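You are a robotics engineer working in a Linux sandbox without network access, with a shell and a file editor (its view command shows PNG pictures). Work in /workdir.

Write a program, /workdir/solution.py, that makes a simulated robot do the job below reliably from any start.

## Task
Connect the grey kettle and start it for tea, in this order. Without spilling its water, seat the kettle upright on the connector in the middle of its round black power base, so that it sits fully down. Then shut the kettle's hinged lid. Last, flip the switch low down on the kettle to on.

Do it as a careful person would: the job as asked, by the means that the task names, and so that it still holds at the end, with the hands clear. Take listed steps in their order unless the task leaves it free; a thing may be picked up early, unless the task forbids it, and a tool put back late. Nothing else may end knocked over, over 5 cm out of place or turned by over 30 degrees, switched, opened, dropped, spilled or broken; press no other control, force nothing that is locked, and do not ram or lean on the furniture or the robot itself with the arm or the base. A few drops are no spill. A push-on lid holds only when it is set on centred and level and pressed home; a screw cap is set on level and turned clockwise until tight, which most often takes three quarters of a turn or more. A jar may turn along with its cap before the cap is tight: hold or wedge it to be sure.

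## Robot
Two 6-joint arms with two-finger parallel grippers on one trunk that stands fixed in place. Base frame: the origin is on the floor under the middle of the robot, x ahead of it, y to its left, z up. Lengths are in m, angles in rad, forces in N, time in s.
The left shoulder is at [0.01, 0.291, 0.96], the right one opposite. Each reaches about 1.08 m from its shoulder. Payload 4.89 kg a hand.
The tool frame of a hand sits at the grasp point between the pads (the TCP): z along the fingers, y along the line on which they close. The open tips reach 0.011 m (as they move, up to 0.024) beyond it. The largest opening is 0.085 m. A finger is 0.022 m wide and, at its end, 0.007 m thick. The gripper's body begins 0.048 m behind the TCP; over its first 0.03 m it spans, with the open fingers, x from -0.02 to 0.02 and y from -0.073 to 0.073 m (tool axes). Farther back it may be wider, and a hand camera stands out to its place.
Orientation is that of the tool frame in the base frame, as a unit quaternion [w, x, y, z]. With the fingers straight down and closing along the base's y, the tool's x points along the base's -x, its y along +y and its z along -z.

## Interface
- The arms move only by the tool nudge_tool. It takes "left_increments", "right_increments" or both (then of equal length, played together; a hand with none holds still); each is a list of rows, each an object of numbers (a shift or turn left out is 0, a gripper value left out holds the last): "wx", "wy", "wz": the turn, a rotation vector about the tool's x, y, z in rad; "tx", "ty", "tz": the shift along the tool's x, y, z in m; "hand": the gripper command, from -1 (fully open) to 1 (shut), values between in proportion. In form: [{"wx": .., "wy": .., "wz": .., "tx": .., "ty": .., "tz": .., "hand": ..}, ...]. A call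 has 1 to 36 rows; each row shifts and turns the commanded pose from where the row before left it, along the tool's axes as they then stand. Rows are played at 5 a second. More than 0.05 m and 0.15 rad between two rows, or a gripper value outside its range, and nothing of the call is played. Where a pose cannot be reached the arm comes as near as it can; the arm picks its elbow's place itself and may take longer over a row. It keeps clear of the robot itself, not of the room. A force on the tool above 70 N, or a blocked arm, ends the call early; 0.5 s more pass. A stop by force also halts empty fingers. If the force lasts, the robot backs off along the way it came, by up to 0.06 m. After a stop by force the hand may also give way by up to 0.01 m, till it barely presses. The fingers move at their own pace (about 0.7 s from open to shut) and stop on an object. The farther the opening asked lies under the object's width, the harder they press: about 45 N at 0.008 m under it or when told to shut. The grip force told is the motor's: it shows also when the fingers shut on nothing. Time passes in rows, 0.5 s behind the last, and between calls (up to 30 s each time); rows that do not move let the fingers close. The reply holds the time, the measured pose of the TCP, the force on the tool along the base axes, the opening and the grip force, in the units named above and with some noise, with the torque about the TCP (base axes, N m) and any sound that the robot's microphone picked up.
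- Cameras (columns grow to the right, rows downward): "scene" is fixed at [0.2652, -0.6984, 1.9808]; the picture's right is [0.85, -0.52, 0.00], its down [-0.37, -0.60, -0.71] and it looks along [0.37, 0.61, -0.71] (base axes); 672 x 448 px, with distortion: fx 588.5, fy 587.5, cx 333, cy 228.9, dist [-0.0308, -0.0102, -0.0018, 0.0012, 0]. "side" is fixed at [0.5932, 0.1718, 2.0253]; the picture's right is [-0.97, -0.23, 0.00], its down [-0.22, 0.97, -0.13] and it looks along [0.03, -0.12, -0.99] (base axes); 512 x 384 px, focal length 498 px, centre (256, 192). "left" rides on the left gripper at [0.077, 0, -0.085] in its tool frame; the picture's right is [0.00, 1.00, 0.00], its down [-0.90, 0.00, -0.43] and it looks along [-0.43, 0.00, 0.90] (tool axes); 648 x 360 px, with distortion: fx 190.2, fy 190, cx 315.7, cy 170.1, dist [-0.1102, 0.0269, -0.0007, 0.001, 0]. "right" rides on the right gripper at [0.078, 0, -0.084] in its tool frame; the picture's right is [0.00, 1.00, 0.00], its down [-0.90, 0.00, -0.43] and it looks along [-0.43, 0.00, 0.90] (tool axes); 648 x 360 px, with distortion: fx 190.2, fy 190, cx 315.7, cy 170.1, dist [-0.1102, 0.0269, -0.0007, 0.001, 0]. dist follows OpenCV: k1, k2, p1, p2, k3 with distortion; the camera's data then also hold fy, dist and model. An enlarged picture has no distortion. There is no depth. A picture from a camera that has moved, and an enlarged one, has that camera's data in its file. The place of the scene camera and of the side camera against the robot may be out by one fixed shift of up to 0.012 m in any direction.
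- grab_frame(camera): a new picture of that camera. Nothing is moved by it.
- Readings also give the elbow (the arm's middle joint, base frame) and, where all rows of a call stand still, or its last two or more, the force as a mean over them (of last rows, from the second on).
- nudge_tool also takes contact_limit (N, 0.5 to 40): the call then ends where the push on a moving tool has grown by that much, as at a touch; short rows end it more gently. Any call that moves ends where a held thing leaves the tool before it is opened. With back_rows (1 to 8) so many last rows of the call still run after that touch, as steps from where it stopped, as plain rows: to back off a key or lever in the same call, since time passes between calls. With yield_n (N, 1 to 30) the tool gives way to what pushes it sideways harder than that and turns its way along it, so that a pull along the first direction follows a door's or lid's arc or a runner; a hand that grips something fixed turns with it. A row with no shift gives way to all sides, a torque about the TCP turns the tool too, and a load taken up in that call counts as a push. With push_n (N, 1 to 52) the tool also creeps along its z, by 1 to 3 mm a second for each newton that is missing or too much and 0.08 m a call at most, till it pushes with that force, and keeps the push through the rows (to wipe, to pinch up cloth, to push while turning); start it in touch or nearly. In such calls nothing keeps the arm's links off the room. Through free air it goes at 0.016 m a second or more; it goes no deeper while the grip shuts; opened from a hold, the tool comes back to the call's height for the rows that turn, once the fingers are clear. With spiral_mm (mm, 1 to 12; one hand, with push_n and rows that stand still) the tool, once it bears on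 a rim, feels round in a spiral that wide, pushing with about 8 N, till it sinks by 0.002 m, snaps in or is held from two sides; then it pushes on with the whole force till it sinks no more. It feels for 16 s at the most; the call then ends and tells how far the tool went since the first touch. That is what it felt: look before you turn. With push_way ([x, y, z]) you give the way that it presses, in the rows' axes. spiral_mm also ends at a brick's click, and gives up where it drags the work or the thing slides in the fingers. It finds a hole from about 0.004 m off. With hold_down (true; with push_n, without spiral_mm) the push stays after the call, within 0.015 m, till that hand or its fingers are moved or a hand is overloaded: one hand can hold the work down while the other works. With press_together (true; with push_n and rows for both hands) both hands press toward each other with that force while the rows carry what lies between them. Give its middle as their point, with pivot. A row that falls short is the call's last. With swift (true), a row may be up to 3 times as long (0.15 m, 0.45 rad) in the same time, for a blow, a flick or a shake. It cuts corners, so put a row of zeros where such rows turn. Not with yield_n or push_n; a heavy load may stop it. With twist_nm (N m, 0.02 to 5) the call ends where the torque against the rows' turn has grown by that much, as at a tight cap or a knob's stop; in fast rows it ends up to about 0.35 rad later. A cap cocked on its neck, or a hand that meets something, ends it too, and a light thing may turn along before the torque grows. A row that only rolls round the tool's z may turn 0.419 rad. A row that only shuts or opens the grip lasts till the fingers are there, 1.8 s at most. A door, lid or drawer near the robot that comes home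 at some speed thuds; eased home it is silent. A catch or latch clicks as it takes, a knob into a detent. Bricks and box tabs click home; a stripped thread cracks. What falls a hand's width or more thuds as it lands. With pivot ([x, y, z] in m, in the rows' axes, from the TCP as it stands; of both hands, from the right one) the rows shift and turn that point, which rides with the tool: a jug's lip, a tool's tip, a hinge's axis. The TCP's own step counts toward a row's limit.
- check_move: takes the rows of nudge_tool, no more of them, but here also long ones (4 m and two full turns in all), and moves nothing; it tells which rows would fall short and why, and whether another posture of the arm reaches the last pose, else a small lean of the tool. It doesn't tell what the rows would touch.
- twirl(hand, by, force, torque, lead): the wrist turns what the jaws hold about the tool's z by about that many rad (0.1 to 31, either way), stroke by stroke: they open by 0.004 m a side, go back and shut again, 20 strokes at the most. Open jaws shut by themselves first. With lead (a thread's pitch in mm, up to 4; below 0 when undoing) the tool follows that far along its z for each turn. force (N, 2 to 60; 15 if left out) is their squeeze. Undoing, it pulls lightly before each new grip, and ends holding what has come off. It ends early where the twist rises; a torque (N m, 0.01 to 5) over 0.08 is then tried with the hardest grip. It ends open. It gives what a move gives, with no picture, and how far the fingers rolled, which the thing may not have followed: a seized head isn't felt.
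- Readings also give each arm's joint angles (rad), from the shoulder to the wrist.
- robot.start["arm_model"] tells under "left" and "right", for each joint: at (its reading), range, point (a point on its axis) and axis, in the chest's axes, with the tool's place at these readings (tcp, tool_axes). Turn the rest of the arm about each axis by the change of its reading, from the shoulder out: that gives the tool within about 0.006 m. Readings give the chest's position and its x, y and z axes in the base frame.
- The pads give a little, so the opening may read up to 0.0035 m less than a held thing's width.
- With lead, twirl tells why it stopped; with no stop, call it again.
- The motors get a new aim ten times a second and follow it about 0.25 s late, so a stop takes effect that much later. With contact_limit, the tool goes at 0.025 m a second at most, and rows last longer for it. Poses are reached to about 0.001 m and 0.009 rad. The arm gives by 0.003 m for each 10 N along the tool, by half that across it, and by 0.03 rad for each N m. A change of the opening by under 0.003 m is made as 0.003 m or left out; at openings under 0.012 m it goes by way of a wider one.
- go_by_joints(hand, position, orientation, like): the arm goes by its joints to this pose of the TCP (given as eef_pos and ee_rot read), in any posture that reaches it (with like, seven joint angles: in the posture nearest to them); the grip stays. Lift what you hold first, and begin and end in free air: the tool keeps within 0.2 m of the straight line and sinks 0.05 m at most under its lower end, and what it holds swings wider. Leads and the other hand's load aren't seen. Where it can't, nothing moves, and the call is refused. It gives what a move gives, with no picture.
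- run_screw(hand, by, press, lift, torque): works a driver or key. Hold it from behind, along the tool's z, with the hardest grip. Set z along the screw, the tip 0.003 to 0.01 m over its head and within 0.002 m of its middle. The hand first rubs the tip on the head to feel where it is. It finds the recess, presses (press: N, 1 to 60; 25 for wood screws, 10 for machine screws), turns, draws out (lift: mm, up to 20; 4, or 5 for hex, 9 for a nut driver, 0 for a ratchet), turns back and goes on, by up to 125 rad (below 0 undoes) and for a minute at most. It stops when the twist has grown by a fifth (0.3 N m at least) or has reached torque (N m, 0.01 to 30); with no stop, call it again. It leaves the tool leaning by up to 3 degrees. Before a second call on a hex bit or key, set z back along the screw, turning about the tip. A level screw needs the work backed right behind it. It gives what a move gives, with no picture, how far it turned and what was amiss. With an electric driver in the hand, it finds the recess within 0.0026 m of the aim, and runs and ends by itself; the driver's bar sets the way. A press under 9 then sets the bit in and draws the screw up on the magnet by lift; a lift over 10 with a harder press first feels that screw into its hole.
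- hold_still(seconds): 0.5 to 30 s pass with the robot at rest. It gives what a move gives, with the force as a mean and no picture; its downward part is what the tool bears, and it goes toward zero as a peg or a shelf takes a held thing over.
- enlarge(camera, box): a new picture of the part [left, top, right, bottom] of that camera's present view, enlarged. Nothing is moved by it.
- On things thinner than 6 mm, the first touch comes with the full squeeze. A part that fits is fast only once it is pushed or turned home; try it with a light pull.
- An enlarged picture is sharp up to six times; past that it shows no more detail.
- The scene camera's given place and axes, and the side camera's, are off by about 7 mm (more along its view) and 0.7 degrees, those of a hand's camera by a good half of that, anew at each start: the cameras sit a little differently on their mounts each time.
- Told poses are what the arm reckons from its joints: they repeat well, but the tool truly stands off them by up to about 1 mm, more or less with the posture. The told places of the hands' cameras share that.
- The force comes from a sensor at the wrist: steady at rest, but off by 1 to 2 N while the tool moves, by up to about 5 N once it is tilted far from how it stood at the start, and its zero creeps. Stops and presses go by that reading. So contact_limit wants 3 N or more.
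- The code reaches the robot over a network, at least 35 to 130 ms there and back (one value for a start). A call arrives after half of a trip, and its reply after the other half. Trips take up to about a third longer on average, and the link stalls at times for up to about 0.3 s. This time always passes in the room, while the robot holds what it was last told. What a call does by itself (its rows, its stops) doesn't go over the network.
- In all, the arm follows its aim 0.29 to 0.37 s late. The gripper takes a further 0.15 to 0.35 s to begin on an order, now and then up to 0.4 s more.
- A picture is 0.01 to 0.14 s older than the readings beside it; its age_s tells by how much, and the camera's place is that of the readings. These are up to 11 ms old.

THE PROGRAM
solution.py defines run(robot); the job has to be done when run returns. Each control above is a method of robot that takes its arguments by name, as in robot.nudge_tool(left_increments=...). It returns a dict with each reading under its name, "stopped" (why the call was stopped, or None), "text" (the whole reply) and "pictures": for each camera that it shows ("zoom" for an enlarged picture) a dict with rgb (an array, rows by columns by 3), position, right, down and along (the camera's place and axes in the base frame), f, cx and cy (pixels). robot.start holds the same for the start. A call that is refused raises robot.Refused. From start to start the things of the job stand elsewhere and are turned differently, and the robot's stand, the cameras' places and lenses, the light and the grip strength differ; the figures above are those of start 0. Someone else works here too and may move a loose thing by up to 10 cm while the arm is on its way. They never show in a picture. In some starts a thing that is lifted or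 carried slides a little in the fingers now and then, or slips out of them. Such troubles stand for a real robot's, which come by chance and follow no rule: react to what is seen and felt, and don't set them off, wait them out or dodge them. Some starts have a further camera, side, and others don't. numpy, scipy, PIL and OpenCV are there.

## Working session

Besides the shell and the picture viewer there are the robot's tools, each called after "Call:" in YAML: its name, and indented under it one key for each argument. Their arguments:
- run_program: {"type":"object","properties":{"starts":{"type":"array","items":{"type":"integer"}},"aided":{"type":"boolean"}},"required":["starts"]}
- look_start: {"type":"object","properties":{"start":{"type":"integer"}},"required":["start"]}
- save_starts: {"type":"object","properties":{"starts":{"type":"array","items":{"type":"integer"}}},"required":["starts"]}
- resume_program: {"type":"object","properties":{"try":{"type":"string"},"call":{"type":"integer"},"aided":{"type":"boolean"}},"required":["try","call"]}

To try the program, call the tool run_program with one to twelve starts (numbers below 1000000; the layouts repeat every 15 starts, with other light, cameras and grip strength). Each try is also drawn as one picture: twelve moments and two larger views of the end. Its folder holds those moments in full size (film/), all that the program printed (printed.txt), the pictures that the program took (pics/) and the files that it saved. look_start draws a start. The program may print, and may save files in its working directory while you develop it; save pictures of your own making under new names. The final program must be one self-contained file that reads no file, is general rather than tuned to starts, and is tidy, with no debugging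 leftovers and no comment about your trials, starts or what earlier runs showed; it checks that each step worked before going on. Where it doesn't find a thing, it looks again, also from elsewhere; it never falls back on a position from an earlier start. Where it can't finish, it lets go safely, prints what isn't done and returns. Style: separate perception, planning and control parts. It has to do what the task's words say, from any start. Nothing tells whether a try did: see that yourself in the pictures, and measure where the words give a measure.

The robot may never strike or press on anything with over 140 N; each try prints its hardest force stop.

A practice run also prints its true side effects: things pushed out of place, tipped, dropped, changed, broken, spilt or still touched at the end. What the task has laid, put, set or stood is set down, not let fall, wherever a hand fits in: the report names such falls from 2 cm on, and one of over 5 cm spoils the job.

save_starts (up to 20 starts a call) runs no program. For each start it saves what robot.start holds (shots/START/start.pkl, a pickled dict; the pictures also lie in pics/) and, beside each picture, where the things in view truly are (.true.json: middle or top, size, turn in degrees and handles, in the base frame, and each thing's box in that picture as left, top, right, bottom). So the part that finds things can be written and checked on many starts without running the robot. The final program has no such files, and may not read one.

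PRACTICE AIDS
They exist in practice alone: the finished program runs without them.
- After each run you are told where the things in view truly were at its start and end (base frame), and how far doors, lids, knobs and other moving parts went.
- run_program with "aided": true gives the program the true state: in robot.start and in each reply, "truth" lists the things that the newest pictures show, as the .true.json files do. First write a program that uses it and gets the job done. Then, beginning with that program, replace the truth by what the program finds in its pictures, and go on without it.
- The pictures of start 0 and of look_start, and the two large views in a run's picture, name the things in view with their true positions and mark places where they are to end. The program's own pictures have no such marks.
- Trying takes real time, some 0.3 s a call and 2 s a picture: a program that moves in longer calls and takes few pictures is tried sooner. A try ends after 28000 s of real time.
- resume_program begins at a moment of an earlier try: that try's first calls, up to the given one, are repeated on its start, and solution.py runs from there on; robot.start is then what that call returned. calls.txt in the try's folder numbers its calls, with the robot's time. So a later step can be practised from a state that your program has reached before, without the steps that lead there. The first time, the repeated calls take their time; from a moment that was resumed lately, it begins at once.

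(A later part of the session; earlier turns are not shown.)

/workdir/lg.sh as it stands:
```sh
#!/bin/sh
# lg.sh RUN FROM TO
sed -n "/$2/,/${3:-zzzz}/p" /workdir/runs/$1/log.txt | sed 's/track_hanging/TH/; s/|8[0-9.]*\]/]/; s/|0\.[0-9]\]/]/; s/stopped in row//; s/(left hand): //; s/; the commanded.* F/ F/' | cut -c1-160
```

```bash
cd /workdir; ./lg.sh 030_start172 lower_into 'left at'; echo; ./lg.sh 030_start187 lower_into put_back | head -40; echo;  ./lg.sh 030_start175 lower_into 'left at'
```

```text
183.4 lower_into_dish
187.8    TH [946.7 253.5 940.0|-126.5 2.4 4.1] q0.75 err[-0.1 -1.0 1.5|-0.5 -0.1 0.3] #36 w12.1 F[ -1.4  -0.4 -12.6] tw-3.2 o52.8 b[950 255]
191.8    TH [948.3 255.4 939.9|-125.4 2.8 4.1] q0.75 err[0.4 -0.4 1.3|-0.4 -0.0 0.3] #38 w12.6 F[ -1.5  -0.2 -12.7] tw-2.6 o52.8 b[950 255]
195.8    TH [949.0 253.4 939.6|-124.9 3.0 4.4] q0.75 err[0.9 -0.4 1.3|-0.5 0.0 0.1] #40 w12.5 F[ -1.1  -0.4 -13.1] tw-1.4 o52.8 b[950 255]
210.3    stop:  3 the held thing left the tool F [-2.4, 1.1, -0.3]
212.8    TH [956.9 253.1 921.8|-127.8 3.9 1.3] q0.74 err[-2.7 -2.2 0.2|-0.5 -0.6 1.4] #42 w0.2 F[-0.7 -0.4  0.4] tw-0.8 o53.2 b[960 257]
217.9    TH [958.5 251.5 936.6|-128.0 2.8 1.5] q0.76 err[0.2 -0.0 0.9|-0.6 0.2 0.6] #44 w13.0 F[ -0.1  -0.6 -14. ] tw-3.6 o48.0 b[960 257]
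222.1    TH [961.0 251.5 940.1|-128.2 1.7 1.6] q0.75 err[1.2 0.2 1.2|-0.2 0.3 0.1] #46 w12.4 F[  0.3  -0.7 -13.4] tw-3.6 o48.0 b[960 257]
222.1 lower_into_dish
228.0    TH [952.2 211.6 940.5|-139.1 1.6 1.4] q0.77 err[1.9 0.9 1.5|-0.1 0.3 -0.1] #48 w12.9 F[  0.2  -0.1 -13.8] tw-3.7 o48.0 b[960 257]
232.5    TH [950.6 213.0 929.1|-139.1 1.5 1.2] q0.77 err[2.8 -0.4 1.3|-0.4 0.1 -0.4] #50 w12.9 F[ -0.3  -0.1 -13.9] tw-4.3 o48.0 b[960 257]
238.0    TH [951.3 250.7 929.1|-129.1 0.6 1.5] q0.78 err[1.8 1.1 1.3|-0.1 0.3 -0.1] #52 w13.2 F[  0.2  -0.6 -13.7] tw-4.1 o48.0 b[960 257]
252.0    TH [958.1 251.4 918.0|-130.5 0.8 -0.0] q0.78 err[2.1 -0.1 1.2|-0.6 0.2 0.1] #54 w1.2 F[ 1.5  4.  -1.1] tw-5.1 o51.2 b[959 255]
252.0 let_go
269.8    left at [956.1 251.3 916.0|-129.3 -0.1 -0.0]

171.5 lower_into_dish
186.9    TH [954.4 255.0 926.5|-126.8 1.9 -0.9] q0.72 err[-1.4 -0.3 1.8|-0.2 0.1 0.3] #34 w1.8 F[ 1.4 -3.  -0.5] tw0.6 o52.4 b[954 256]
191.6    TH [948.1 253.3 938.1|-125.4 0.4 0.9] q0.73 err[-0.5 -1.3 2.0|-0.8 -0.1 0.2] #36 w11.5 F[  1.5  -0.9 -11.3] tw-0.2 o52.4 b[954 256]
191.6 lower_into_dish
196.0    TH [950.0 235.1 938.9|-131.6 0.6 0.9] q0.75 err[-0.3 -0.5 1.0|-0.7 0.0 0.1] #38 w12.6 F[  2.7  -0.3 -11.9] tw1.3 o52.4 b[954 256]
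200.0    TH [950.0 231.4 929.0|-133.2 0.3 0.6] q0.74 err[-1.1 -0.4 1.3|-0.3 0.1 0.3] #40 w11.6 F[  2.1  -0.8 -11.4] tw1.0 o52.4 b[954 256]
204.5    TH [956.0 249.1 929.4|-129.0 -0.7 -0.7] q0.74 err[-1.6 -0.9 1.8|-0.7 -0.1 0.3] #42 w11.8 F[  1.1  -1.7 -10.8] tw-0.1 o52.4 b[954 256]
208.6    TH [954.4 250.0 929.0|-131.0 -1.2 -1.7] q0.73 err[-1.1 -0.7 1.5|-0.7 0.0 0.2] #44 w12.0 F[  1.9  -1.6 -10.9] tw-3.0 o52.4 b[954 256]
212.4    TH [955.0 252.3 930.0|-132.3 -1.5 -3.1] q0.76 err[0.7 0.5 1.6|-0.2 0.2 -0.2] #46 w12.0 F[  2.   -1.7 -10.5] tw-4.8 o52.4 b[954 256]
220.2    TH [955.3 252.7 925.5|-132.3 -0.8 -3.3] q0.75 err[-0.5 -0.1 1.2|-0.2 0.0 0.2] #48 w8.3 F[-0.4 -4.4 -2.3] tw-6.4 o52.4 b[955 256]
225.8    TH [949.1 254.9 939.7|-130.8 -1.4 -1.8] q0.72 err[-1.6 -0.1 1.4|-0.2 0.2 0.4] #50 w12.9 F[  1.5  -0.9 -12.2] tw-6.3 o52.7 b[955 256]
225.8 lower_into_dish
230.1    TH [941.4 242.3 938.8|-134.8 -0.1 -0.4] q0.77 err[-0.4 -0.2 1.0|-0.2 0.2 0.1] #52 w13.0 F[  2.3  -0.8 -12.1] tw-5.0 o52.7 b[955 256]
234.4    TH [945.4 238.2 929.5|-133.6 -0.1 -0.0] q0.74 err[-0.7 -0.4 1.3|-0.3 -0.0 0.2] #54 w12.5 F[  1.7  -0.9 -11.9] tw-2.1 o52.7 b[955 256]
238.9    TH [952.6 249.3 928.4|-129.0 -0.9 -0.1] q0.73 err[-1.8 -0.3 1.6|-0.2 0.1 0.4] #56 w13.2 F[  1.5  -1.3 -11.8] tw-0.6 o52.7 b[955 256]
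242.8    TH [951.7 252.2 929.1|-129.8 -0.8 -0.9] q0.72 err[-1.9 -1.2 1.2|-0.6 -0.1 0.5] #58 w13.3 F[  2.2  -1.6 -11.3] tw-2.7 o52.7 b[955 256]
246.7    TH [950.0 252.8 929.7|-130.6 -1.0 -1.3] q0.71 err[-1.5 -1.0 1.9|-0.4 -0.2 0.1] #60 w13.6 F[  2.   -1.4 -12. ] tw-3.8 o52.7 b[955 256]
257.2    TH [954.8 253.2 921.0|-131.2 0.2 -2.7] q0.76 err[0.2 -0.4 2.1|-0.4 0.1 -0.2] #62 w8.1 F[ 2.4 -3.1 -0.6] tw-4.8 o52.7 b[955 256]
261.9    TH [950.4 253.9 933.0|-130.1 -0.9 -1.4] q0.75 err[-0.1 -0.8 1.3|-0.5 -0.1 0.1] #64 w13.7 F[  1.2  -1.3 -12. ] tw-4.8 o52.7 b[955 256]
265.8    TH [947.6 255.4 939.6|-129.3 -0.8 -0.8] q0.75 err[-0.7 -0.8 1.6|-0.3 -0.2 0.0] #66 w14.7 F[  1.7  -1.6 -12.2] tw-4.1 o52.7 b[955 256]
265.8 lower_into_dish
281.7    TH [955.1 253.8 920.4|-131.0 0.0 -2.2] q0.74 err[0.3 0.4 1.8|-0.3 0.3 -0.0] #68 w9.3 F[ 2.1 -3.6 -3.9] tw-3.3 o53.0 b[955 256]
286.4    TH [950.2 254.6 934.5|-129.7 -0.8 -1.0] q0.75 err[-0.2 -0.2 1.4|-0.2 -0.1 -0.1] #70 w14.1 F[  1.8  -1.4 -12.7] tw-4.8 o53.0 b[955 256]
290.0    TH [947.8 254.7 939.5|-129.3 -0.8 -0.6] q0.78 err[-0.8 -0.6 1.4|-0.4 0.0 0.1] #72 w14.4 F[  1.7  -1.5 -12.5] tw-3.8 o53.0 b[955 256]
290.0 put_back
496.9 lower_into_dish
512.9    TH [961.5 254.3 922.3|-128.0 2.2 -0.8] q0.75 err[-1.6 -0.8 1.0|-0.5 0.0 0.5] #116 w1.6 F[ 1.8 -2.4 -2.3] tw1.2 o52.0 b[960 257]
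517.8    TH [953.9 253.4 935.0|-126.1 0.7 1.2] q0.69 err[0.0 -0.8 1.9|-0.6 0.0 -0.2] #118 w12.1 F[  1.6   0.3 -10.7] tw-2.0 o52.0 b[960 257]
517.8 lower_into_dish
523.1    TH [955.5 236.3 939.2|-132.0 0.5 0.6] q0.77 err[0.0 -0.3 1.2|-0.5 -0.0 -0.1] #120 w12.6 F[  1.7  -0.1 -11.4] tw-0.1 o52.0 b[960 257]
527.1    TH [954.1 235.7 929.2|-132.3 0.7 0.7] q0.75 err[-0.3 -1.1 1.1|-0.7 -0.0 -0.0] #122 w12.7 F[  1.6  -0.1 -11. ] tw-0.2 o52.0 b[960 257]
531.6    TH [958.6 251.2 929.9|-128.8 -0.1 0.1] q0.74 err[-0.8 -1.0 0.8|-0.4 -0.1 0.2] #124 w13.1 F[  1.6  -0.2 -11.2] tw-0.5 o52.0 b[960 257]
535.5    TH [956.9 253.4 928.8|-130.1 -0.3 -0.5] q0.75 err[-0.6 -0.2 1.1|-0.4 0.1 0.0] #126 w12.8 F[  1.4  -0.6 -11. ] tw-2.7 o52.0 b[960 257]
539.4    TH [956.1 254.8 929.3|-130.7 -0.8 -1.1] q0.74 err[-1.3 -0.7 1.1|-0.3 -0.1 0.2] #128 w12.9 F[  1.5  -0.7 -10. ] tw-3.9 o52.4 b[960 257]
549.8    TH [960.9 254.7 920.6|-131.1 -0.0 -2.5] q0.74 err[0.4 0.5 1.7|-0.3 0.3 -0.1] #130 w7.9 F[ 1.8 -3.4 -0.4] tw-4.9 o52.4 b[960 257]
554.5    TH [954.5 254.6 933.0|-130.2 -0.9 -0.9] q0.76 err[-0.8 -0.8 0.9|-0.4 -0.0 0.3] #132 w13.4 F[  2.3  -0.6 -10.9] tw-5.3 o52.4 b[960 257]
558.5    TH [953.1 255.9 939.8|-129.5 -0.4 -0.6] q0.74 err[-0.6 -1.0 1.4|-0.9 -0.0 0.3] #134 w13.6 F[  1.4  -0.4 -10.7] tw-4.5 o52.4 b[960 257]
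558.5 lower_into_dish
562.8    TH [947.6 243.1 939.7|-132.9 0.4 0.7] q0.77 err[0.2 -0.7 1.3|-0.6 0.1 -0.1] #136 w13.3 F[  2.   -0.7 -10.9] tw-3.6 o52.4 b[960 257]
567.1    TH [953.0 236.2 928.3|-132.8 0.5 0.9] q0.75 err[-0.1 -0.5 1.5|-0.6 0.1 -0.1] #138 w12.8 F[  2.   -0.3 -10.8] tw-0.8 o52.4 b[960 257]

181.6 lower_into_dish
185.5    TH [970.2 214.4 940.2|-143.6 2.2 2.2] q0.79 err[-1.7 -0.5 1.1|-0.1 0.0 -0.0] #36 w11.4 F[ -0.2   0.2 -14.9] tw-9.1 o51.5 b[969 219]
189.2    TH [967.9 215.5 940.4|-144.1 1.8 2.2] q0.79 err[-1.6 0.4 1.4|0.2 0.3 -0.2] #38 w11.4 F[ -0.6  -0.2 -14.3] tw-10.4 o51.5 b[969 219]
208.3    TH [973.0 216.6 919.6|-144.6 2.2 -0.1] q0.81 err[-2.5 0.3 1.1|0.1 0.3 0.0] #40 w6.0 F[-3.2  1.4 -2.8] tw-11.2 o50.8 b[970 220]
213.5    TH [964.9 212.6 926.3|-145.3 1.3 4.0] q0.76 err[-1.5 0.0 1.5|-0.2 0.3 -0.1] #42 w12.2 F[ -0.6   0.5 -16.1] tw-11.9 o53.6 b[970 220]
217.2    TH [965.2 212.2 939.9|-145.5 2.4 2.8] q0.77 err[-1.7 -0.8 1.2|-0.3 0.1 -0.0] #44 w13.1 F[ -0.8  -0.  -15.8] tw-12.1 o53.6 b[970 220]
217.2 lower_into_dish
221.4    TH [966.7 191.7 940.9|-154.3 3.6 2.1] q0.75 err[-1.2 -0.2 0.9|0.0 0.1 -0.1] #46 w12.4 F[ -1.5   0.5 -15.5] tw-12.4 o53.6 b[970 220]
225.3    TH [965.6 192.8 929.8|-153.5 3.1 2.5] q0.79 err[-1.0 -0.4 1.2|0.0 0.1 -0.2] #48 w12.2 F[ -1.    0.3 -15.5] tw-12.2 o53.6 b[970 220]
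229.7    TH [973.1 212.2 929.8|-150.2 4.7 3.0] q0.77 err[-1.6 -0.3 1.2|0.1 -0.0 -0.1] #50 w12.5 F[ -1.8  -0.5 -15.4] tw-11.4 o51.2 b[970 220]
233.7    TH [969.9 214.5 929.6|-151.2 3.4 3.4] q0.80 err[-1.4 -0.5 1.4|-0.2 0.1 -0.2] #52 w12.0 F[ -0.3  -0.2 -15.6] tw-17.1 o51.2 b[970 220]
237.2    TH [967.1 215.2 928.5|-151.7 2.8 3.5] q0.77 err[-1.6 -0.2 1.1|-0.1 0.2 -0.0] #54 w11.7 F[ -0.3  -1.  -15.2] tw-18.0 o51.2 b[970 220]
246.1    stop:  3 the held thing left the tool F [0.0, 3.5, 1.2]
248.3    TH [972.7 215.8 917.2|-148.6 0.3 -0.1] q0.79 err[-1.7 0.4 1.3|0.1 0.4 -0.2] #56 w3.8 F[-2.6  0.2 -7.8] tw-18.8 o49.6 b[971 219]
248.3 let_go
266.7    left at [974.5 215.5 916.0|-148.3 -0.1 -0.0]
```

```bash
cd /workdir/src && wc -l *.py && cat mk.sh && cat a_head.py
```

```text
   117 a_head.py
   383 b_see.py
   208 c_plan.py
  1251 core.py
   144 d_ctl.py
    13 dv.py
    21 dz.py
   399 e_job.py
     5 ed.py
    15 t_cord.py
    18 t_cord2.py
    16 t_elbow.py
    19 t_fa.py
    13 t_fb.py
    11 t_h2.py
    43 t_hand.py
    16 t_plan.py
     3 t_show.py
    38 t_sway.py
    10 t_v.py
    13 t_var.py
    39 t_w.py
    37 t_w2.py
    20 t_w3.py
    16 x1.py
    16 x2.py
    42 x3.py
    53 x4.py
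    32 x_head.py
    10 x_tk.py
    67 z_dev.py
  3088 total
#!/bin/sh
cd /workdir/src; cat a_head.py b_see.py c_plan.py d_ctl.py e_job.py > core.py
if [ "$1" = final ]; then cp core.py ../solution.py; else cat core.py z_dev.py > ../solution.py; fi
"""Seat the kettle on its power base, shut its lid and switch it on.

The left hand's camera calibrates itself on the worktop's grain and then finds the kettle and the
base by fitting their outlines. The kettle is turned where it stands till its handle suits the arm.
It is carried with one finger hooked through the handle and the other braced outside it, so that it
hangs upright. Shut fingertips then work the lid and the switch. Every step is checked by sight or
by force and is repeated if it did not work.

A pose is a pair (position, 3 x 3 axes) in the robot's base frame. The kettle's own frame has its
origin under the middle of its foot, x toward the handle and z up.
"""
import itertools
from collections import namedtuple

import cv2
import numpy as np
from scipy.ndimage import map_coordinates
from scipy.optimize import least_squares
from scipy.spatial.transform import Rotation

rad = np.radians
UP = np.array([0.0, 0.0, 1.0])

WORKTOP = 0.900
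BASE_RADIUS, BASE_HEIGHT = 0.0895, 0.023
SEAT = WORKTOP + 0.016  # the floor of the base's dish
HINGE = np.array([0.0615, 0.0, 0.199])
BEND = np.array([0.108, 0.0, 0.163])  # inside the handle's top corner, where it hangs on a finger
SWIVEL_AXIS = np.array([0.34, 0.0, 0.94])  # from where the outer finger braces the handle to its bend
BALANCE_POINT = np.array([0.012, 0.0, 0.085])
KNOB = np.array([-0.074, 0.0, 0.026])  # its top, from the hinge of the shut lid
LID_OPEN = rad(82)
SWITCH_BEARING = rad(-60)
FULL_OPENING = 0.0852

# A thing's state is an array of these; the base uses the first three.
X, Y, Z, YAW, TILT_X, TILT_Y, LID = range(7)
STANDING = (X, Y, YAW)
FLOATING = (X, Y, Z, YAW, TILT_X, TILT_Y)


def rotation(vector):
    return cv2.Rodrigues(np.asarray(vector, float))[0]


def rotation_vector(matrix):
    return Rotation.from_matrix(matrix).as_rotvec()


def yawed(angle):
    return rotation(angle * UP)


def unit(angle):
    return np.array([np.cos(angle), np.sin(angle), 0.0])


def wrap(angle):
    return (angle + np.pi) % (2 * np.pi) - np.pi


def compose(outer, inner):
    return outer[0] + outer[1] @ inner[0], outer[1] @ inner[1]


def inverse(pose):
    return -pose[1].T @ pose[0], pose[1].T


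def shifted(pose, shift):
    return pose[0] + shift, pose[1]


def upright(x, y, z, yaw=0.0, lid=LID_OPEN):
    return np.array([x, y, z, yaw, 0.0, 0.0, lid])


def at_height(state, z):
    return upright(state[X], state[Y], z, state[YAW])


def pose_of(state):
    return state[:3].copy(), rotation([state[TILT_X], state[TILT_Y], 0]) @ yawed(state[YAW])


def state_of(pose, lid):
    yaw = np.arctan2(pose[1][1, 0], pose[1][0, 0])
    return np.r_[pose[0], yaw, rotation_vector(pose[1] @ yawed(-yaw))[:2], lid]


def tilt_of(state):
    return np.hypot(state[TILT_X], state[TILT_Y])


def apart(a, b):
    return np.hypot(a[X] - b[X], a[Y] - b[Y])


def on_kettle(state, point):
    foot, axes = pose_of(state)
    return foot + axes @ point


def slid(state, swivel, nod):
    """The kettle after it has swivelled between the fingers and nodded about the one in its handle."""
    turn = rotation(swivel * SWIVEL_AXIS + [0.0, nod, 0.0])
    return state_of(compose(pose_of(state), (BEND - turn @ BEND, turn)), state[LID])


def knob_top(state):
    return on_kettle(state, HINGE + rotation([0, state[LID], 0]) @ KNOB)


def paddle_top(state):
    return on_kettle(state, 0.113 * unit(SWITCH_BEARING) + 0.026 * UP)
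```

```bash
cd /workdir/src && cat b_see.py
```

```text
# ------------------------------------------------------------------------------------------------
# Perception
# ------------------------------------------------------------------------------------------------

BLACK, GREY, UNKNOWN, HIDDEN = range(4)
GOOD_FIT = 0.55

Room = namedtuple("Room", "front wall")  # x of the worktop's front edge, y of the wall on the left
Lane = namedtuple("Lane", "left right")  # y of the appliances on either side of the base


class View:
    """An enlarged picture from a hand's camera, with the tool's pose and opening at that time."""

    def __init__(self, picture, tool, opening, mount):
        self.rgb = np.asarray(picture["rgb"], np.float32)
        self.grey = self.rgb.mean(axis=2)
        self.soft = cv2.GaussianBlur(np.log(self.grey + 8), (0, 0), 1.5)
        self.sharp = cv2.GaussianBlur(np.sqrt(self.grey + 4), (0, 0), 0.8)
        self.told_origin = np.array(picture["position"], float)
        self.told_axes = np.array([picture[name] for name in ("right", "down", "along")], float)
        self.f, self.centre = picture["f"], np.array([picture["cx"], picture["cy"]])
        self.tool = tool
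        self.correct(mount)
        self.fingers = self.finger_mask(opening)

    def correct(self, mount):
        """Allow for the camera's mounting error: a shift and a turn in the tool's axes."""
        self.origin = self.told_origin + self.tool[1] @ mount[:3]
        self.axes = self.told_axes @ rotation(self.tool[1] @ mount[3:]).T

    def depth(self, points):
        return np.maximum((points - self.origin) @ self.axes[2], 0.01)

    def project(self, points):
        return self.centre + self.f * ((points - self.origin) @ self.axes[:2].T) / self.depth(points)[..., None]

    def on_worktop(self, pixels):
        rays = (pixels - self.centre) / self.f @ self.axes[:2] + self.axes[2]
        return self.origin + rays * ((WORKTOP - self.origin[2]) / rays[:, 2:])

    def finger_mask(self, opening):
        mask = np.zeros(self.grey.shape, np.uint8)
        boxes = [((-0.03, 0.021), (-0.2, 0.2), (-0.07, -0.02))]
        for side in (-1, 1):
            across = side * (opening / 2 + np.array([-0.002, 0.012]))
            boxes.append(((-0.013, 0.013), across, (-0.03, 0.026 - 0.12 * opening)))
        for box in boxes:
            corners = self.tool[0] + np.array(list(itertools.product(*box))) @ self.tool[1].T
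            cv2.fillConvexPoly(mask, cv2.convexHull(self.project(corners).astype(np.int32)), 1)
        return mask > 0

    def from_above(self, xs, ys, height):
        """The brightness on a level grid (rows go with y), NaN where the view doesn't show it."""
        points = np.stack(np.broadcast_arrays(xs[None, :], ys[:, None], height), axis=-1)
        return sample(np.where(self.fingers, np.nan, self.grey), self.project(points), outside=np.nan)

    def dark_limit(self):
        return 0.35 * np.percentile(self.grey, 92)


def sample(image, pixels, outside=None, order=1):
    border = {"mode": "nearest"} if outside is None else {"cval": outside}
    return map_coordinates(image, [pixels[..., 1] - 0.5, pixels[..., 0] - 0.5], order=order, **border)


def peak_offset(before, at, after):
    return np.clip(0.5 * (before - after) / np.minimum(before - 2 * at + after, -1e-6), -1, 1)


def grain_matches(views, known, reach):
    """Places on the worktop that a view shares with another or a known one: (view, pixels, other, pixels)."""
    cell, half = 0.002, 20
    xs, ys = np.arange(0.3, 1.2, cell), np.arange(-0.45, 0.65, cell)
    search = int(reach / cell)
    grains, usable, every = [], [], views + known
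    for view in every:
        top = view.from_above(xs, ys, WORKTOP)
        dark = top < view.dark_limit()
        level = np.log(np.where(dark, top, view.dark_limit()) + 10).astype(np.float32)
        grains.append(cv2.GaussianBlur(level, (0, 0), 1.2) - cv2.GaussianBlur(level, (0, 0), 6))
        usable.append(cv2.erode(dark.astype(np.uint8), np.ones((2 * half + 1,) * 2)))
    matches, edge = [], half + search
    for a, b in ((a, b) for a in range(len(views)) for b in range(a + 1, len(every))):
        pairs = []
        for i, j in itertools.product(range(edge, len(ys) - edge, 15), range(edge, len(xs) - edge, 15)):
            if not (usable[a][i, j] and usable[b][i, j]):
                continue
            score = cv2.matchTemplate(grains[b][i - edge:i + edge + 1, j - edge:j + edge + 1],
                                      grains[a][i - half:i + half + 1, j - half:j + half + 1], cv2.TM_CCOEFF_NORMED)
            v, u = np.unravel_index(score.argmax(), score.shape)
            if score[v, u] > 0.55 and 0 < min(u, v) and max(u, v) < 2 * search:
                slip = [u - search + peak_offset(*score[v, u - 1:u + 2]),
                        v - search + peak_offset(*score[v - 1:v + 2, u]), 0]
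                here = np.array([xs[j], ys[i], WORKTOP])
                pairs.append((here, here + cell * np.array(slip)))
        if pairs:
            pairs = np.array(pairs)
            matches.append((every[a], every[a].project(pairs[:, 0]), every[b], every[b].project(pairs[:, 1])))
    return matches


def calibrate(views, known):
    """The mounting error that makes one camera's views agree on the worktop, with each other and
    with the known views of a calibrated camera. Also returns how many places agree."""
    mount, spread = np.zeros(6), np.repeat([0.004, 0.007], 3)

    def misses(trial):
        for view in views:
            view.correct(trial)
        gaps = [(a.on_worktop(in_a) - b.on_worktop(in_b))[:, :2].ravel() / 0.001 for a, in_a, b, in_b in matches]
        return np.concatenate(gaps + [trial / spread])

    matches = []
    misses(mount)
    for reach in (0.024, 0.008):
        matches = grain_matches(views, known, reach)
        mount = least_squares(misses, mount, loss="soft_l1", f_scale=0.7, x_scale=0.005).x
        gaps = misses(mount)[:-6].reshape(-1, 2)
    return mount, int(np.sum(np.linalg.norm(gaps, axis=1) < 1.5))


def measure_room(view):
    """Where the dark worktop ends at the front and on the left, or None."""
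    xs, ys = np.arange(0.26, 0.8, 0.004), np.arange(-0.2, 0.9, 0.004)
    dark = view.from_above(xs, ys, WORKTOP) < view.dark_limit()
    inside = xs[dark[ys < 0.45].mean(axis=0) > 0.5]
    if not len(inside):
        return None
    beside = ys[dark[:, (xs > inside[0] + 0.02) & (xs < inside[0] + 0.2)].mean(axis=1) > 0.6]
    return Room(inside[0], beside[-1]) if len(beside) else None


def measure_lane(view, base):
    """How near the bright appliances come to the base on either side. Narrow glare is left out."""
    xs = base[X] + np.arange(-0.14, 0.04, 0.004)
    gaps = np.arange(0.06, 0.34, 0.002)
    edges = []
    for side, height in ((1, 0.02), (-1, 0.10)):  # the toaster is bright from its foot, the grill at its lid
        bright = view.from_above(xs, base[Y] + side * gaps, WORKTOP + height) > view.dark_limit()
        solid = cv2.morphologyEx(bright.astype(np.uint8), cv2.MORPH_OPEN, np.ones((3, 15), np.uint8),
                                 borderType=cv2.BORDER_CONSTANT, borderValue=0)
        blocked = gaps[solid.any(axis=1) & (gaps >= BASE_RADIUS)]
        edges.append(base[Y] + side * (blocked[0] if len(blocked) else gaps[-1]))
    return Lane(*edges)


def lamp_is_lit(view, kettle):
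    """Whether the switch's paddle shows a bright spot in a blue glow."""
    patch = sample_patch(view, paddle_top(kettle) - 0.008 * UP, 0.02)
    glow = cv2.GaussianBlur(patch[..., 2] - patch[..., 0], (0, 0), 2)
    return bool(patch[..., 2].max() > 120 and glow.max() > 25)


def sample_patch(view, point, half):
    size = 2 * int(half * view.f / view.depth(point)) + 1
    return cv2.getRectSubPix(view.rgb, (size, size), tuple(map(float, view.project(point))))


def ring(radius, height, count=48):
    angles = np.linspace(0, 2 * np.pi, count, endpoint=False)
    return np.c_[radius * np.cos(angles), radius * np.sin(angles), np.full(count, height)]


def tube(line, radius):
    """Convex lengths of a round tube along a line of (x, z) points."""
    line = np.insert(np.array(line), 1, 0.0, axis=1)
    along = np.gradient(line, axis=0)
    across = np.cross(along / np.linalg.norm(along, axis=1)[:, None], [0, 1, 0])
    sections = [point + ring(radius, 0, 16)[:, :2] @ [normal, [0, 1, 0]] for point, normal in zip(line, across)]
    return [np.vstack(pair) for pair in zip(sections, sections[1:])]


class KettleModel:
    """The kettle as convex pieces. A bare one has only those that look the same from all sides."""

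    ground, first_edged = UNKNOWN, 1  # the black foot makes no edge on the black worktop

    def __init__(self, bare=False):
        def wall(degrees, z, inset=0.0):
            return (np.interp(z, (0.028, 0.195), (0.0789, 0.0607)) - inset) * unit(rad(degrees)) + z * UP

        def lip(reach, inset):
            return [(-reach, -0.004, 0.195), (-reach, 0.004, 0.195), wall(155, 0.195, inset), wall(205, 0.195, inset)]

        foot = np.vstack([ring(0.074, 0.001), ring(0.074, 0.016)])
        cone = np.vstack([ring(0.079, 0.016), ring(0.0789, 0.028), ring(0.0607, 0.195)])
        mouth = ring(0.0551, 0.195)
        if bare:
            self.body, self.fittings, self.lid = [(BLACK, foot), (GREY, cone), (BLACK, mouth)], [], []
        else:
            spout = np.array(lip(0.0812, 0.0) + [wall(180, 0.15)])
            self.body = [(BLACK, foot), (GREY, cone), (GREY, spout), (BLACK, mouth), (BLACK, np.array(lip(0.078, 0.003)))]
            handle = tube([(0.0615, 0.178), (0.0916, 0.180), (0.1066, 0.177), (0.1176, 0.168), (0.1231, 0.154),
                           (0.1281, 0.080), (0.1256, 0.065), (0.1166, 0.053), (0.1046, 0.047), (0.077, 0.041)], 0.0112)
            gauge = np.array([wall(degrees, z) for degrees in (-112, -92) for z in (0.044, 0.144)])
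            paddle = np.array(list(itertools.product((0.098, 0.125), (-0.012, 0.012), (0.020, 0.026))))
            self.fittings = handle + [gauge, paddle @ yawed(SWITCH_BEARING).T]
            dome = np.vstack([ring(0.0586, 0.0), ring(0.035, 0.0074), ring(0.01, 0.0104, 8), ring(0.053, -0.0066)])
            dome[:, 0] = np.maximum(dome[:, 0] - 0.060, -0.100)
            self.lid = [dome, KNOB + np.vstack([ring(0.013, -0.006, 16), ring(0.0104, 0.0, 16)])]
        self.tones = [tone for tone, _ in self.body] + [BLACK] * (len(self.fittings) + len(self.lid))

    def pieces(self, state):
        foot, axes = pose_of(state)
        swing = rotation([0, state[LID], 0])
        own = [piece for _, piece in self.body] + self.fittings + [HINGE + piece @ swing.T for piece in self.lid]
        return [foot + piece @ axes.T for piece in own]

    def back_to_front(self, pieces, view):
        distance = [apart(piece.mean(axis=0), view.origin) for piece in pieces]
        fittings = range(len(self.body), len(self.body) + len(self.fittings))
        behind = [i for i in fittings if distance[i] > distance[1]]
        return behind + [i for i in range(len(pieces)) if i not in behind]


class BaseModel:
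    """The base's rim, which is a little lighter than what lies round it."""

    tones, ground, first_edged = [GREY], BLACK, 0

    def pieces(self, state):
        return [state[:3] + ring(BASE_RADIUS, BASE_HEIGHT, 96)]

    def back_to_front(self, pieces, view):
        return [0]


KETTLE, BARE_KETTLE, BASE = KettleModel(), KettleModel(bare=True), BaseModel()


class Outline:
    """The edges that a model shows in a view, as points that are tied to the model's vertices.

    A point's sign tells whether the inside is the lighter side (1), the darker (-1) or either (0)."""

    def __init__(self, model, state, view, spacing):
        pieces = model.pieces(state)
        starts = np.cumsum([0] + [len(piece) for piece in pieces])
        vertices = np.vstack(pieces)
        pixels = view.project(vertices)
        step = spacing * view.f / view.depth(vertices).mean()
        background, hidden = len(pieces), len(pieces) + 1
        owner = np.full(view.grey.shape, background, np.uint8)
        found = []
        for i in model.back_to_front(pieces, view):
            corners = pixels[starts[i]:starts[i + 1]].astype(np.float32)
            a = starts[i] + cv2.convexHull(corners, returnPoints=False)[:, 0]
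            b = np.roll(a, -1)
            cv2.fillConvexPoly(owner, np.round((pixels[a] - 0.5) * 16).astype(np.int32), i, shift=4)
            length = np.r_[0, np.cumsum(np.linalg.norm(pixels[b] - pixels[a], axis=1))]
            place = np.interp(np.arange(step / 2, length[-1] - 1e-6, step), length, np.arange(len(length)))
            side = place.astype(int)
            found.append(np.c_[a[side], b[side], np.full(len(side), i), place - side])
        owner[view.fingers] = hidden
        found = np.vstack(found)
        (a, b, piece), share = found[:, :3].T.astype(int), found[:, 3:]
        along = pixels[b] - pixels[a]
        normals = along[:, ::-1] * [1, -1] / np.linalg.norm(along, axis=1)[:, None]
        inner, outer = (sample(owner, pixels[a] + share * along + s * normals, hidden, 0) for s in (-1.5, 1.5))
        tones = np.array(model.tones + [model.ground, HIDDEN])
        keep = (inner == piece) & (piece >= model.first_edged) & (tones[outer] != tones[piece]) & (outer != hidden)
        self.sign = np.where(tones[outer] == UNKNOWN, 0, tones[piece] - tones[outer])[keep]
        self.a, self.b, self.share, self.normals = a[keep], b[keep], share[keep], normals[keep]
        self.view = view
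        self.points = self.placed(vertices)
        self.scale = view.f / view.depth(self.points)

    def placed(self, vertices):
        return vertices[self.a] * (1 - self.share) + vertices[self.b] * self.share

    def evidence(self, shifts, reach):
        """For each shift of the model, the summed contrast across its edges, 1 a point at most."""
        pixels = self.view.project(self.points + shifts[:, None])
        across = self.normals * np.maximum(reach * self.scale, 1.5)[:, None]
        drop = np.tanh((sample(self.view.soft, pixels - across) - sample(self.view.soft, pixels + across)) / 0.35)
        return np.where(self.sign == 0, np.abs(drop) - 0.25, self.sign * drop).sum(axis=1)

    def nearest_edges(self, reach):
        """For each point, the best edge within reach across the outline: its pixel and its weight."""
        count = int(np.ceil(2 * max(2.0, reach * np.median(self.scale))))
        steps = np.arange(-count - 2, count + 3) / 2
        pixels = self.view.project(self.points)
        profile = sample(self.view.sharp, pixels[:, None] + steps[:, None] * self.normals[:, None])
        drop = profile[:, :-2] - profile[:, 2:]
        drop = np.where(self.sign[:, None] == 0, np.abs(drop), self.sign[:, None] * drop)
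        before, at, after, steps = drop[:, :-2], drop[:, 1:-1], drop[:, 2:], steps[2:-2]
        peaks = np.where((at > before) & (at >= after), at, 0)
        best = np.arange(len(pixels)), np.argmax(peaks * np.exp(-(2 * steps / count) ** 2), axis=1)
        offset = steps[best[1]] + peak_offset(before[best], at[best], after[best]) / 2
        return pixels + offset[:, None] * self.normals, np.clip((peaks[best] - 0.08) / 0.3, 0, 1)


def fit(model, state, free, views, reaches=(0.010, 0.006, 0.004, 0.0025)):
    """Move the free parts of a state till the model's outline lies on the pictures' edges.

    Returns the state and the share of the outline that lies on an edge."""
    state, free = np.array(state, float), list(free)

    def misses(values):
        state[free] = values
        vertices = np.vstack(model.pieces(state))
        return np.concatenate([((o.view.project(o.placed(vertices)) - pixels) * o.normals).sum(axis=1) / o.scale
                               for o, (pixels, _) in zip(outlines, edges)])

    for reach in reaches:
        outlines = [o for o in (Outline(model, state, view, 0.003) for view in views) if len(o.points) > 40]
        if not outlines:
            return state, 0.0
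        edges = [o.nearest_edges(reach) for o in outlines]
        weight, start = np.concatenate([w for _, w in edges]), state[free]
        best = least_squares(lambda values: np.r_[weight * misses(values), 0.003 * (values - start)] / 0.001,
                             start, loss="cauchy", f_scale=250 * reach, x_scale=0.01, max_nfev=10).x
        left_over = misses(best)
    return state, float(np.mean((np.abs(left_over) < 0.0015) & (weight > 0.1)))


def best_shift(model, state, views, half, step):
    """The score and the state of the level shift, within a square, that suits the views best."""
    line = np.arange(-half, half + 1e-6, step)
    shifts = np.array([(x, y, 0.0) for x in line for y in line])
    outlines = [Outline(model, state, view, 0.008) for view in views]
    score = sum(o.evidence(shifts, 0.6 * step) for o in outlines) / (sum(len(o.points) for o in outlines) + 30)
    return score.max(), np.r_[state[:3] + shifts[score.argmax()], state[3:]]


def best_fit(model, guesses, free, views):
    """Fit the best few of the scored guesses and return the best result."""
    leading = sorted(guesses, key=lambda guess: -guess[0])[:3]
    return max((fit(model, state, free, views) for _, state in leading), key=lambda result: result[1])


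def scan(model, views, xs, ys):
    """Scored guesses at a round model's place on the worktop, one for each tile of the area."""
    tile = 0.08
    return [best_shift(model, upright(x, y, WORKTOP), views, tile / 2, tile / 10)
            for x in np.arange(*xs, tile) for y in np.arange(*ys, tile)]


def search_base(views):
    return best_fit(BASE, scan(BASE, views, (0.5, 1.2), (-0.1, 0.5)), (X, Y), views)


def search_kettle(views):
    """The kettle anywhere on the worktop, with any yaw, its lid open or down."""
    places = sorted(scan(BARE_KETTLE, views, (0.4, 1.15), (-0.3, 0.5)), key=lambda guess: -guess[0])[:3]
    guesses = [best_shift(KETTLE, upright(*place[:3], yaw, lid), views, 0.012, 0.006)
               for _, place in places for yaw in np.arange(-np.pi, np.pi, rad(12)) for lid in (LID_OPEN, 0.0)]
    return best_fit(KETTLE, guesses, STANDING, views)


def track_kettle(views, expected, free=STANDING):
    """The kettle within a few centimetres and degrees of where it is expected."""
    guesses, lids = [], (LID_OPEN, 0.0) if LID in free else (expected[LID],)
    for turn, lid in itertools.product(rad(np.arange(-24, 25, 8)), lids):
        state = expected.copy()
        state[YAW] += turn
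        state[LID] = lid
        guesses.append(best_shift(KETTLE, state, views, 0.03, 0.005))
    return best_fit(KETTLE, guesses, free, views)


def track_hanging(views, expected):
    """The kettle on the finger, where it is expected or as it may have slid from there."""
    near = fit(KETTLE, expected, FLOATING, views)
    if near[1] > GOOD_FIT + 0.15:
        return near
    guesses = [best_shift(KETTLE, slid(expected, swivel, nod), views, 0.008, 0.004)
               for swivel in rad(np.arange(-48, 49, 6)) for nod in rad([-9, -4.5, 0, 4.5])]
    far = fit(KETTLE, best_fit(KETTLE, guesses, FLOATING, views)[0], FLOATING, views)
    return max(near, far, key=lambda result: result[1])


def is_seated(kettle, base, tilt=rad(1.1)):
    """Only the dish's floor bears the kettle level at this height. The light base may have shifted."""
    return apart(kettle, base) < 0.05 and abs(kettle[Z] - SEAT - 0.0005) < 0.0035 and tilt_of(kettle) < tilt


def lid_is_shut(kettle):
    """An unlatched lid rests about three degrees open."""
    return kettle[LID] < rad(2.6)
```

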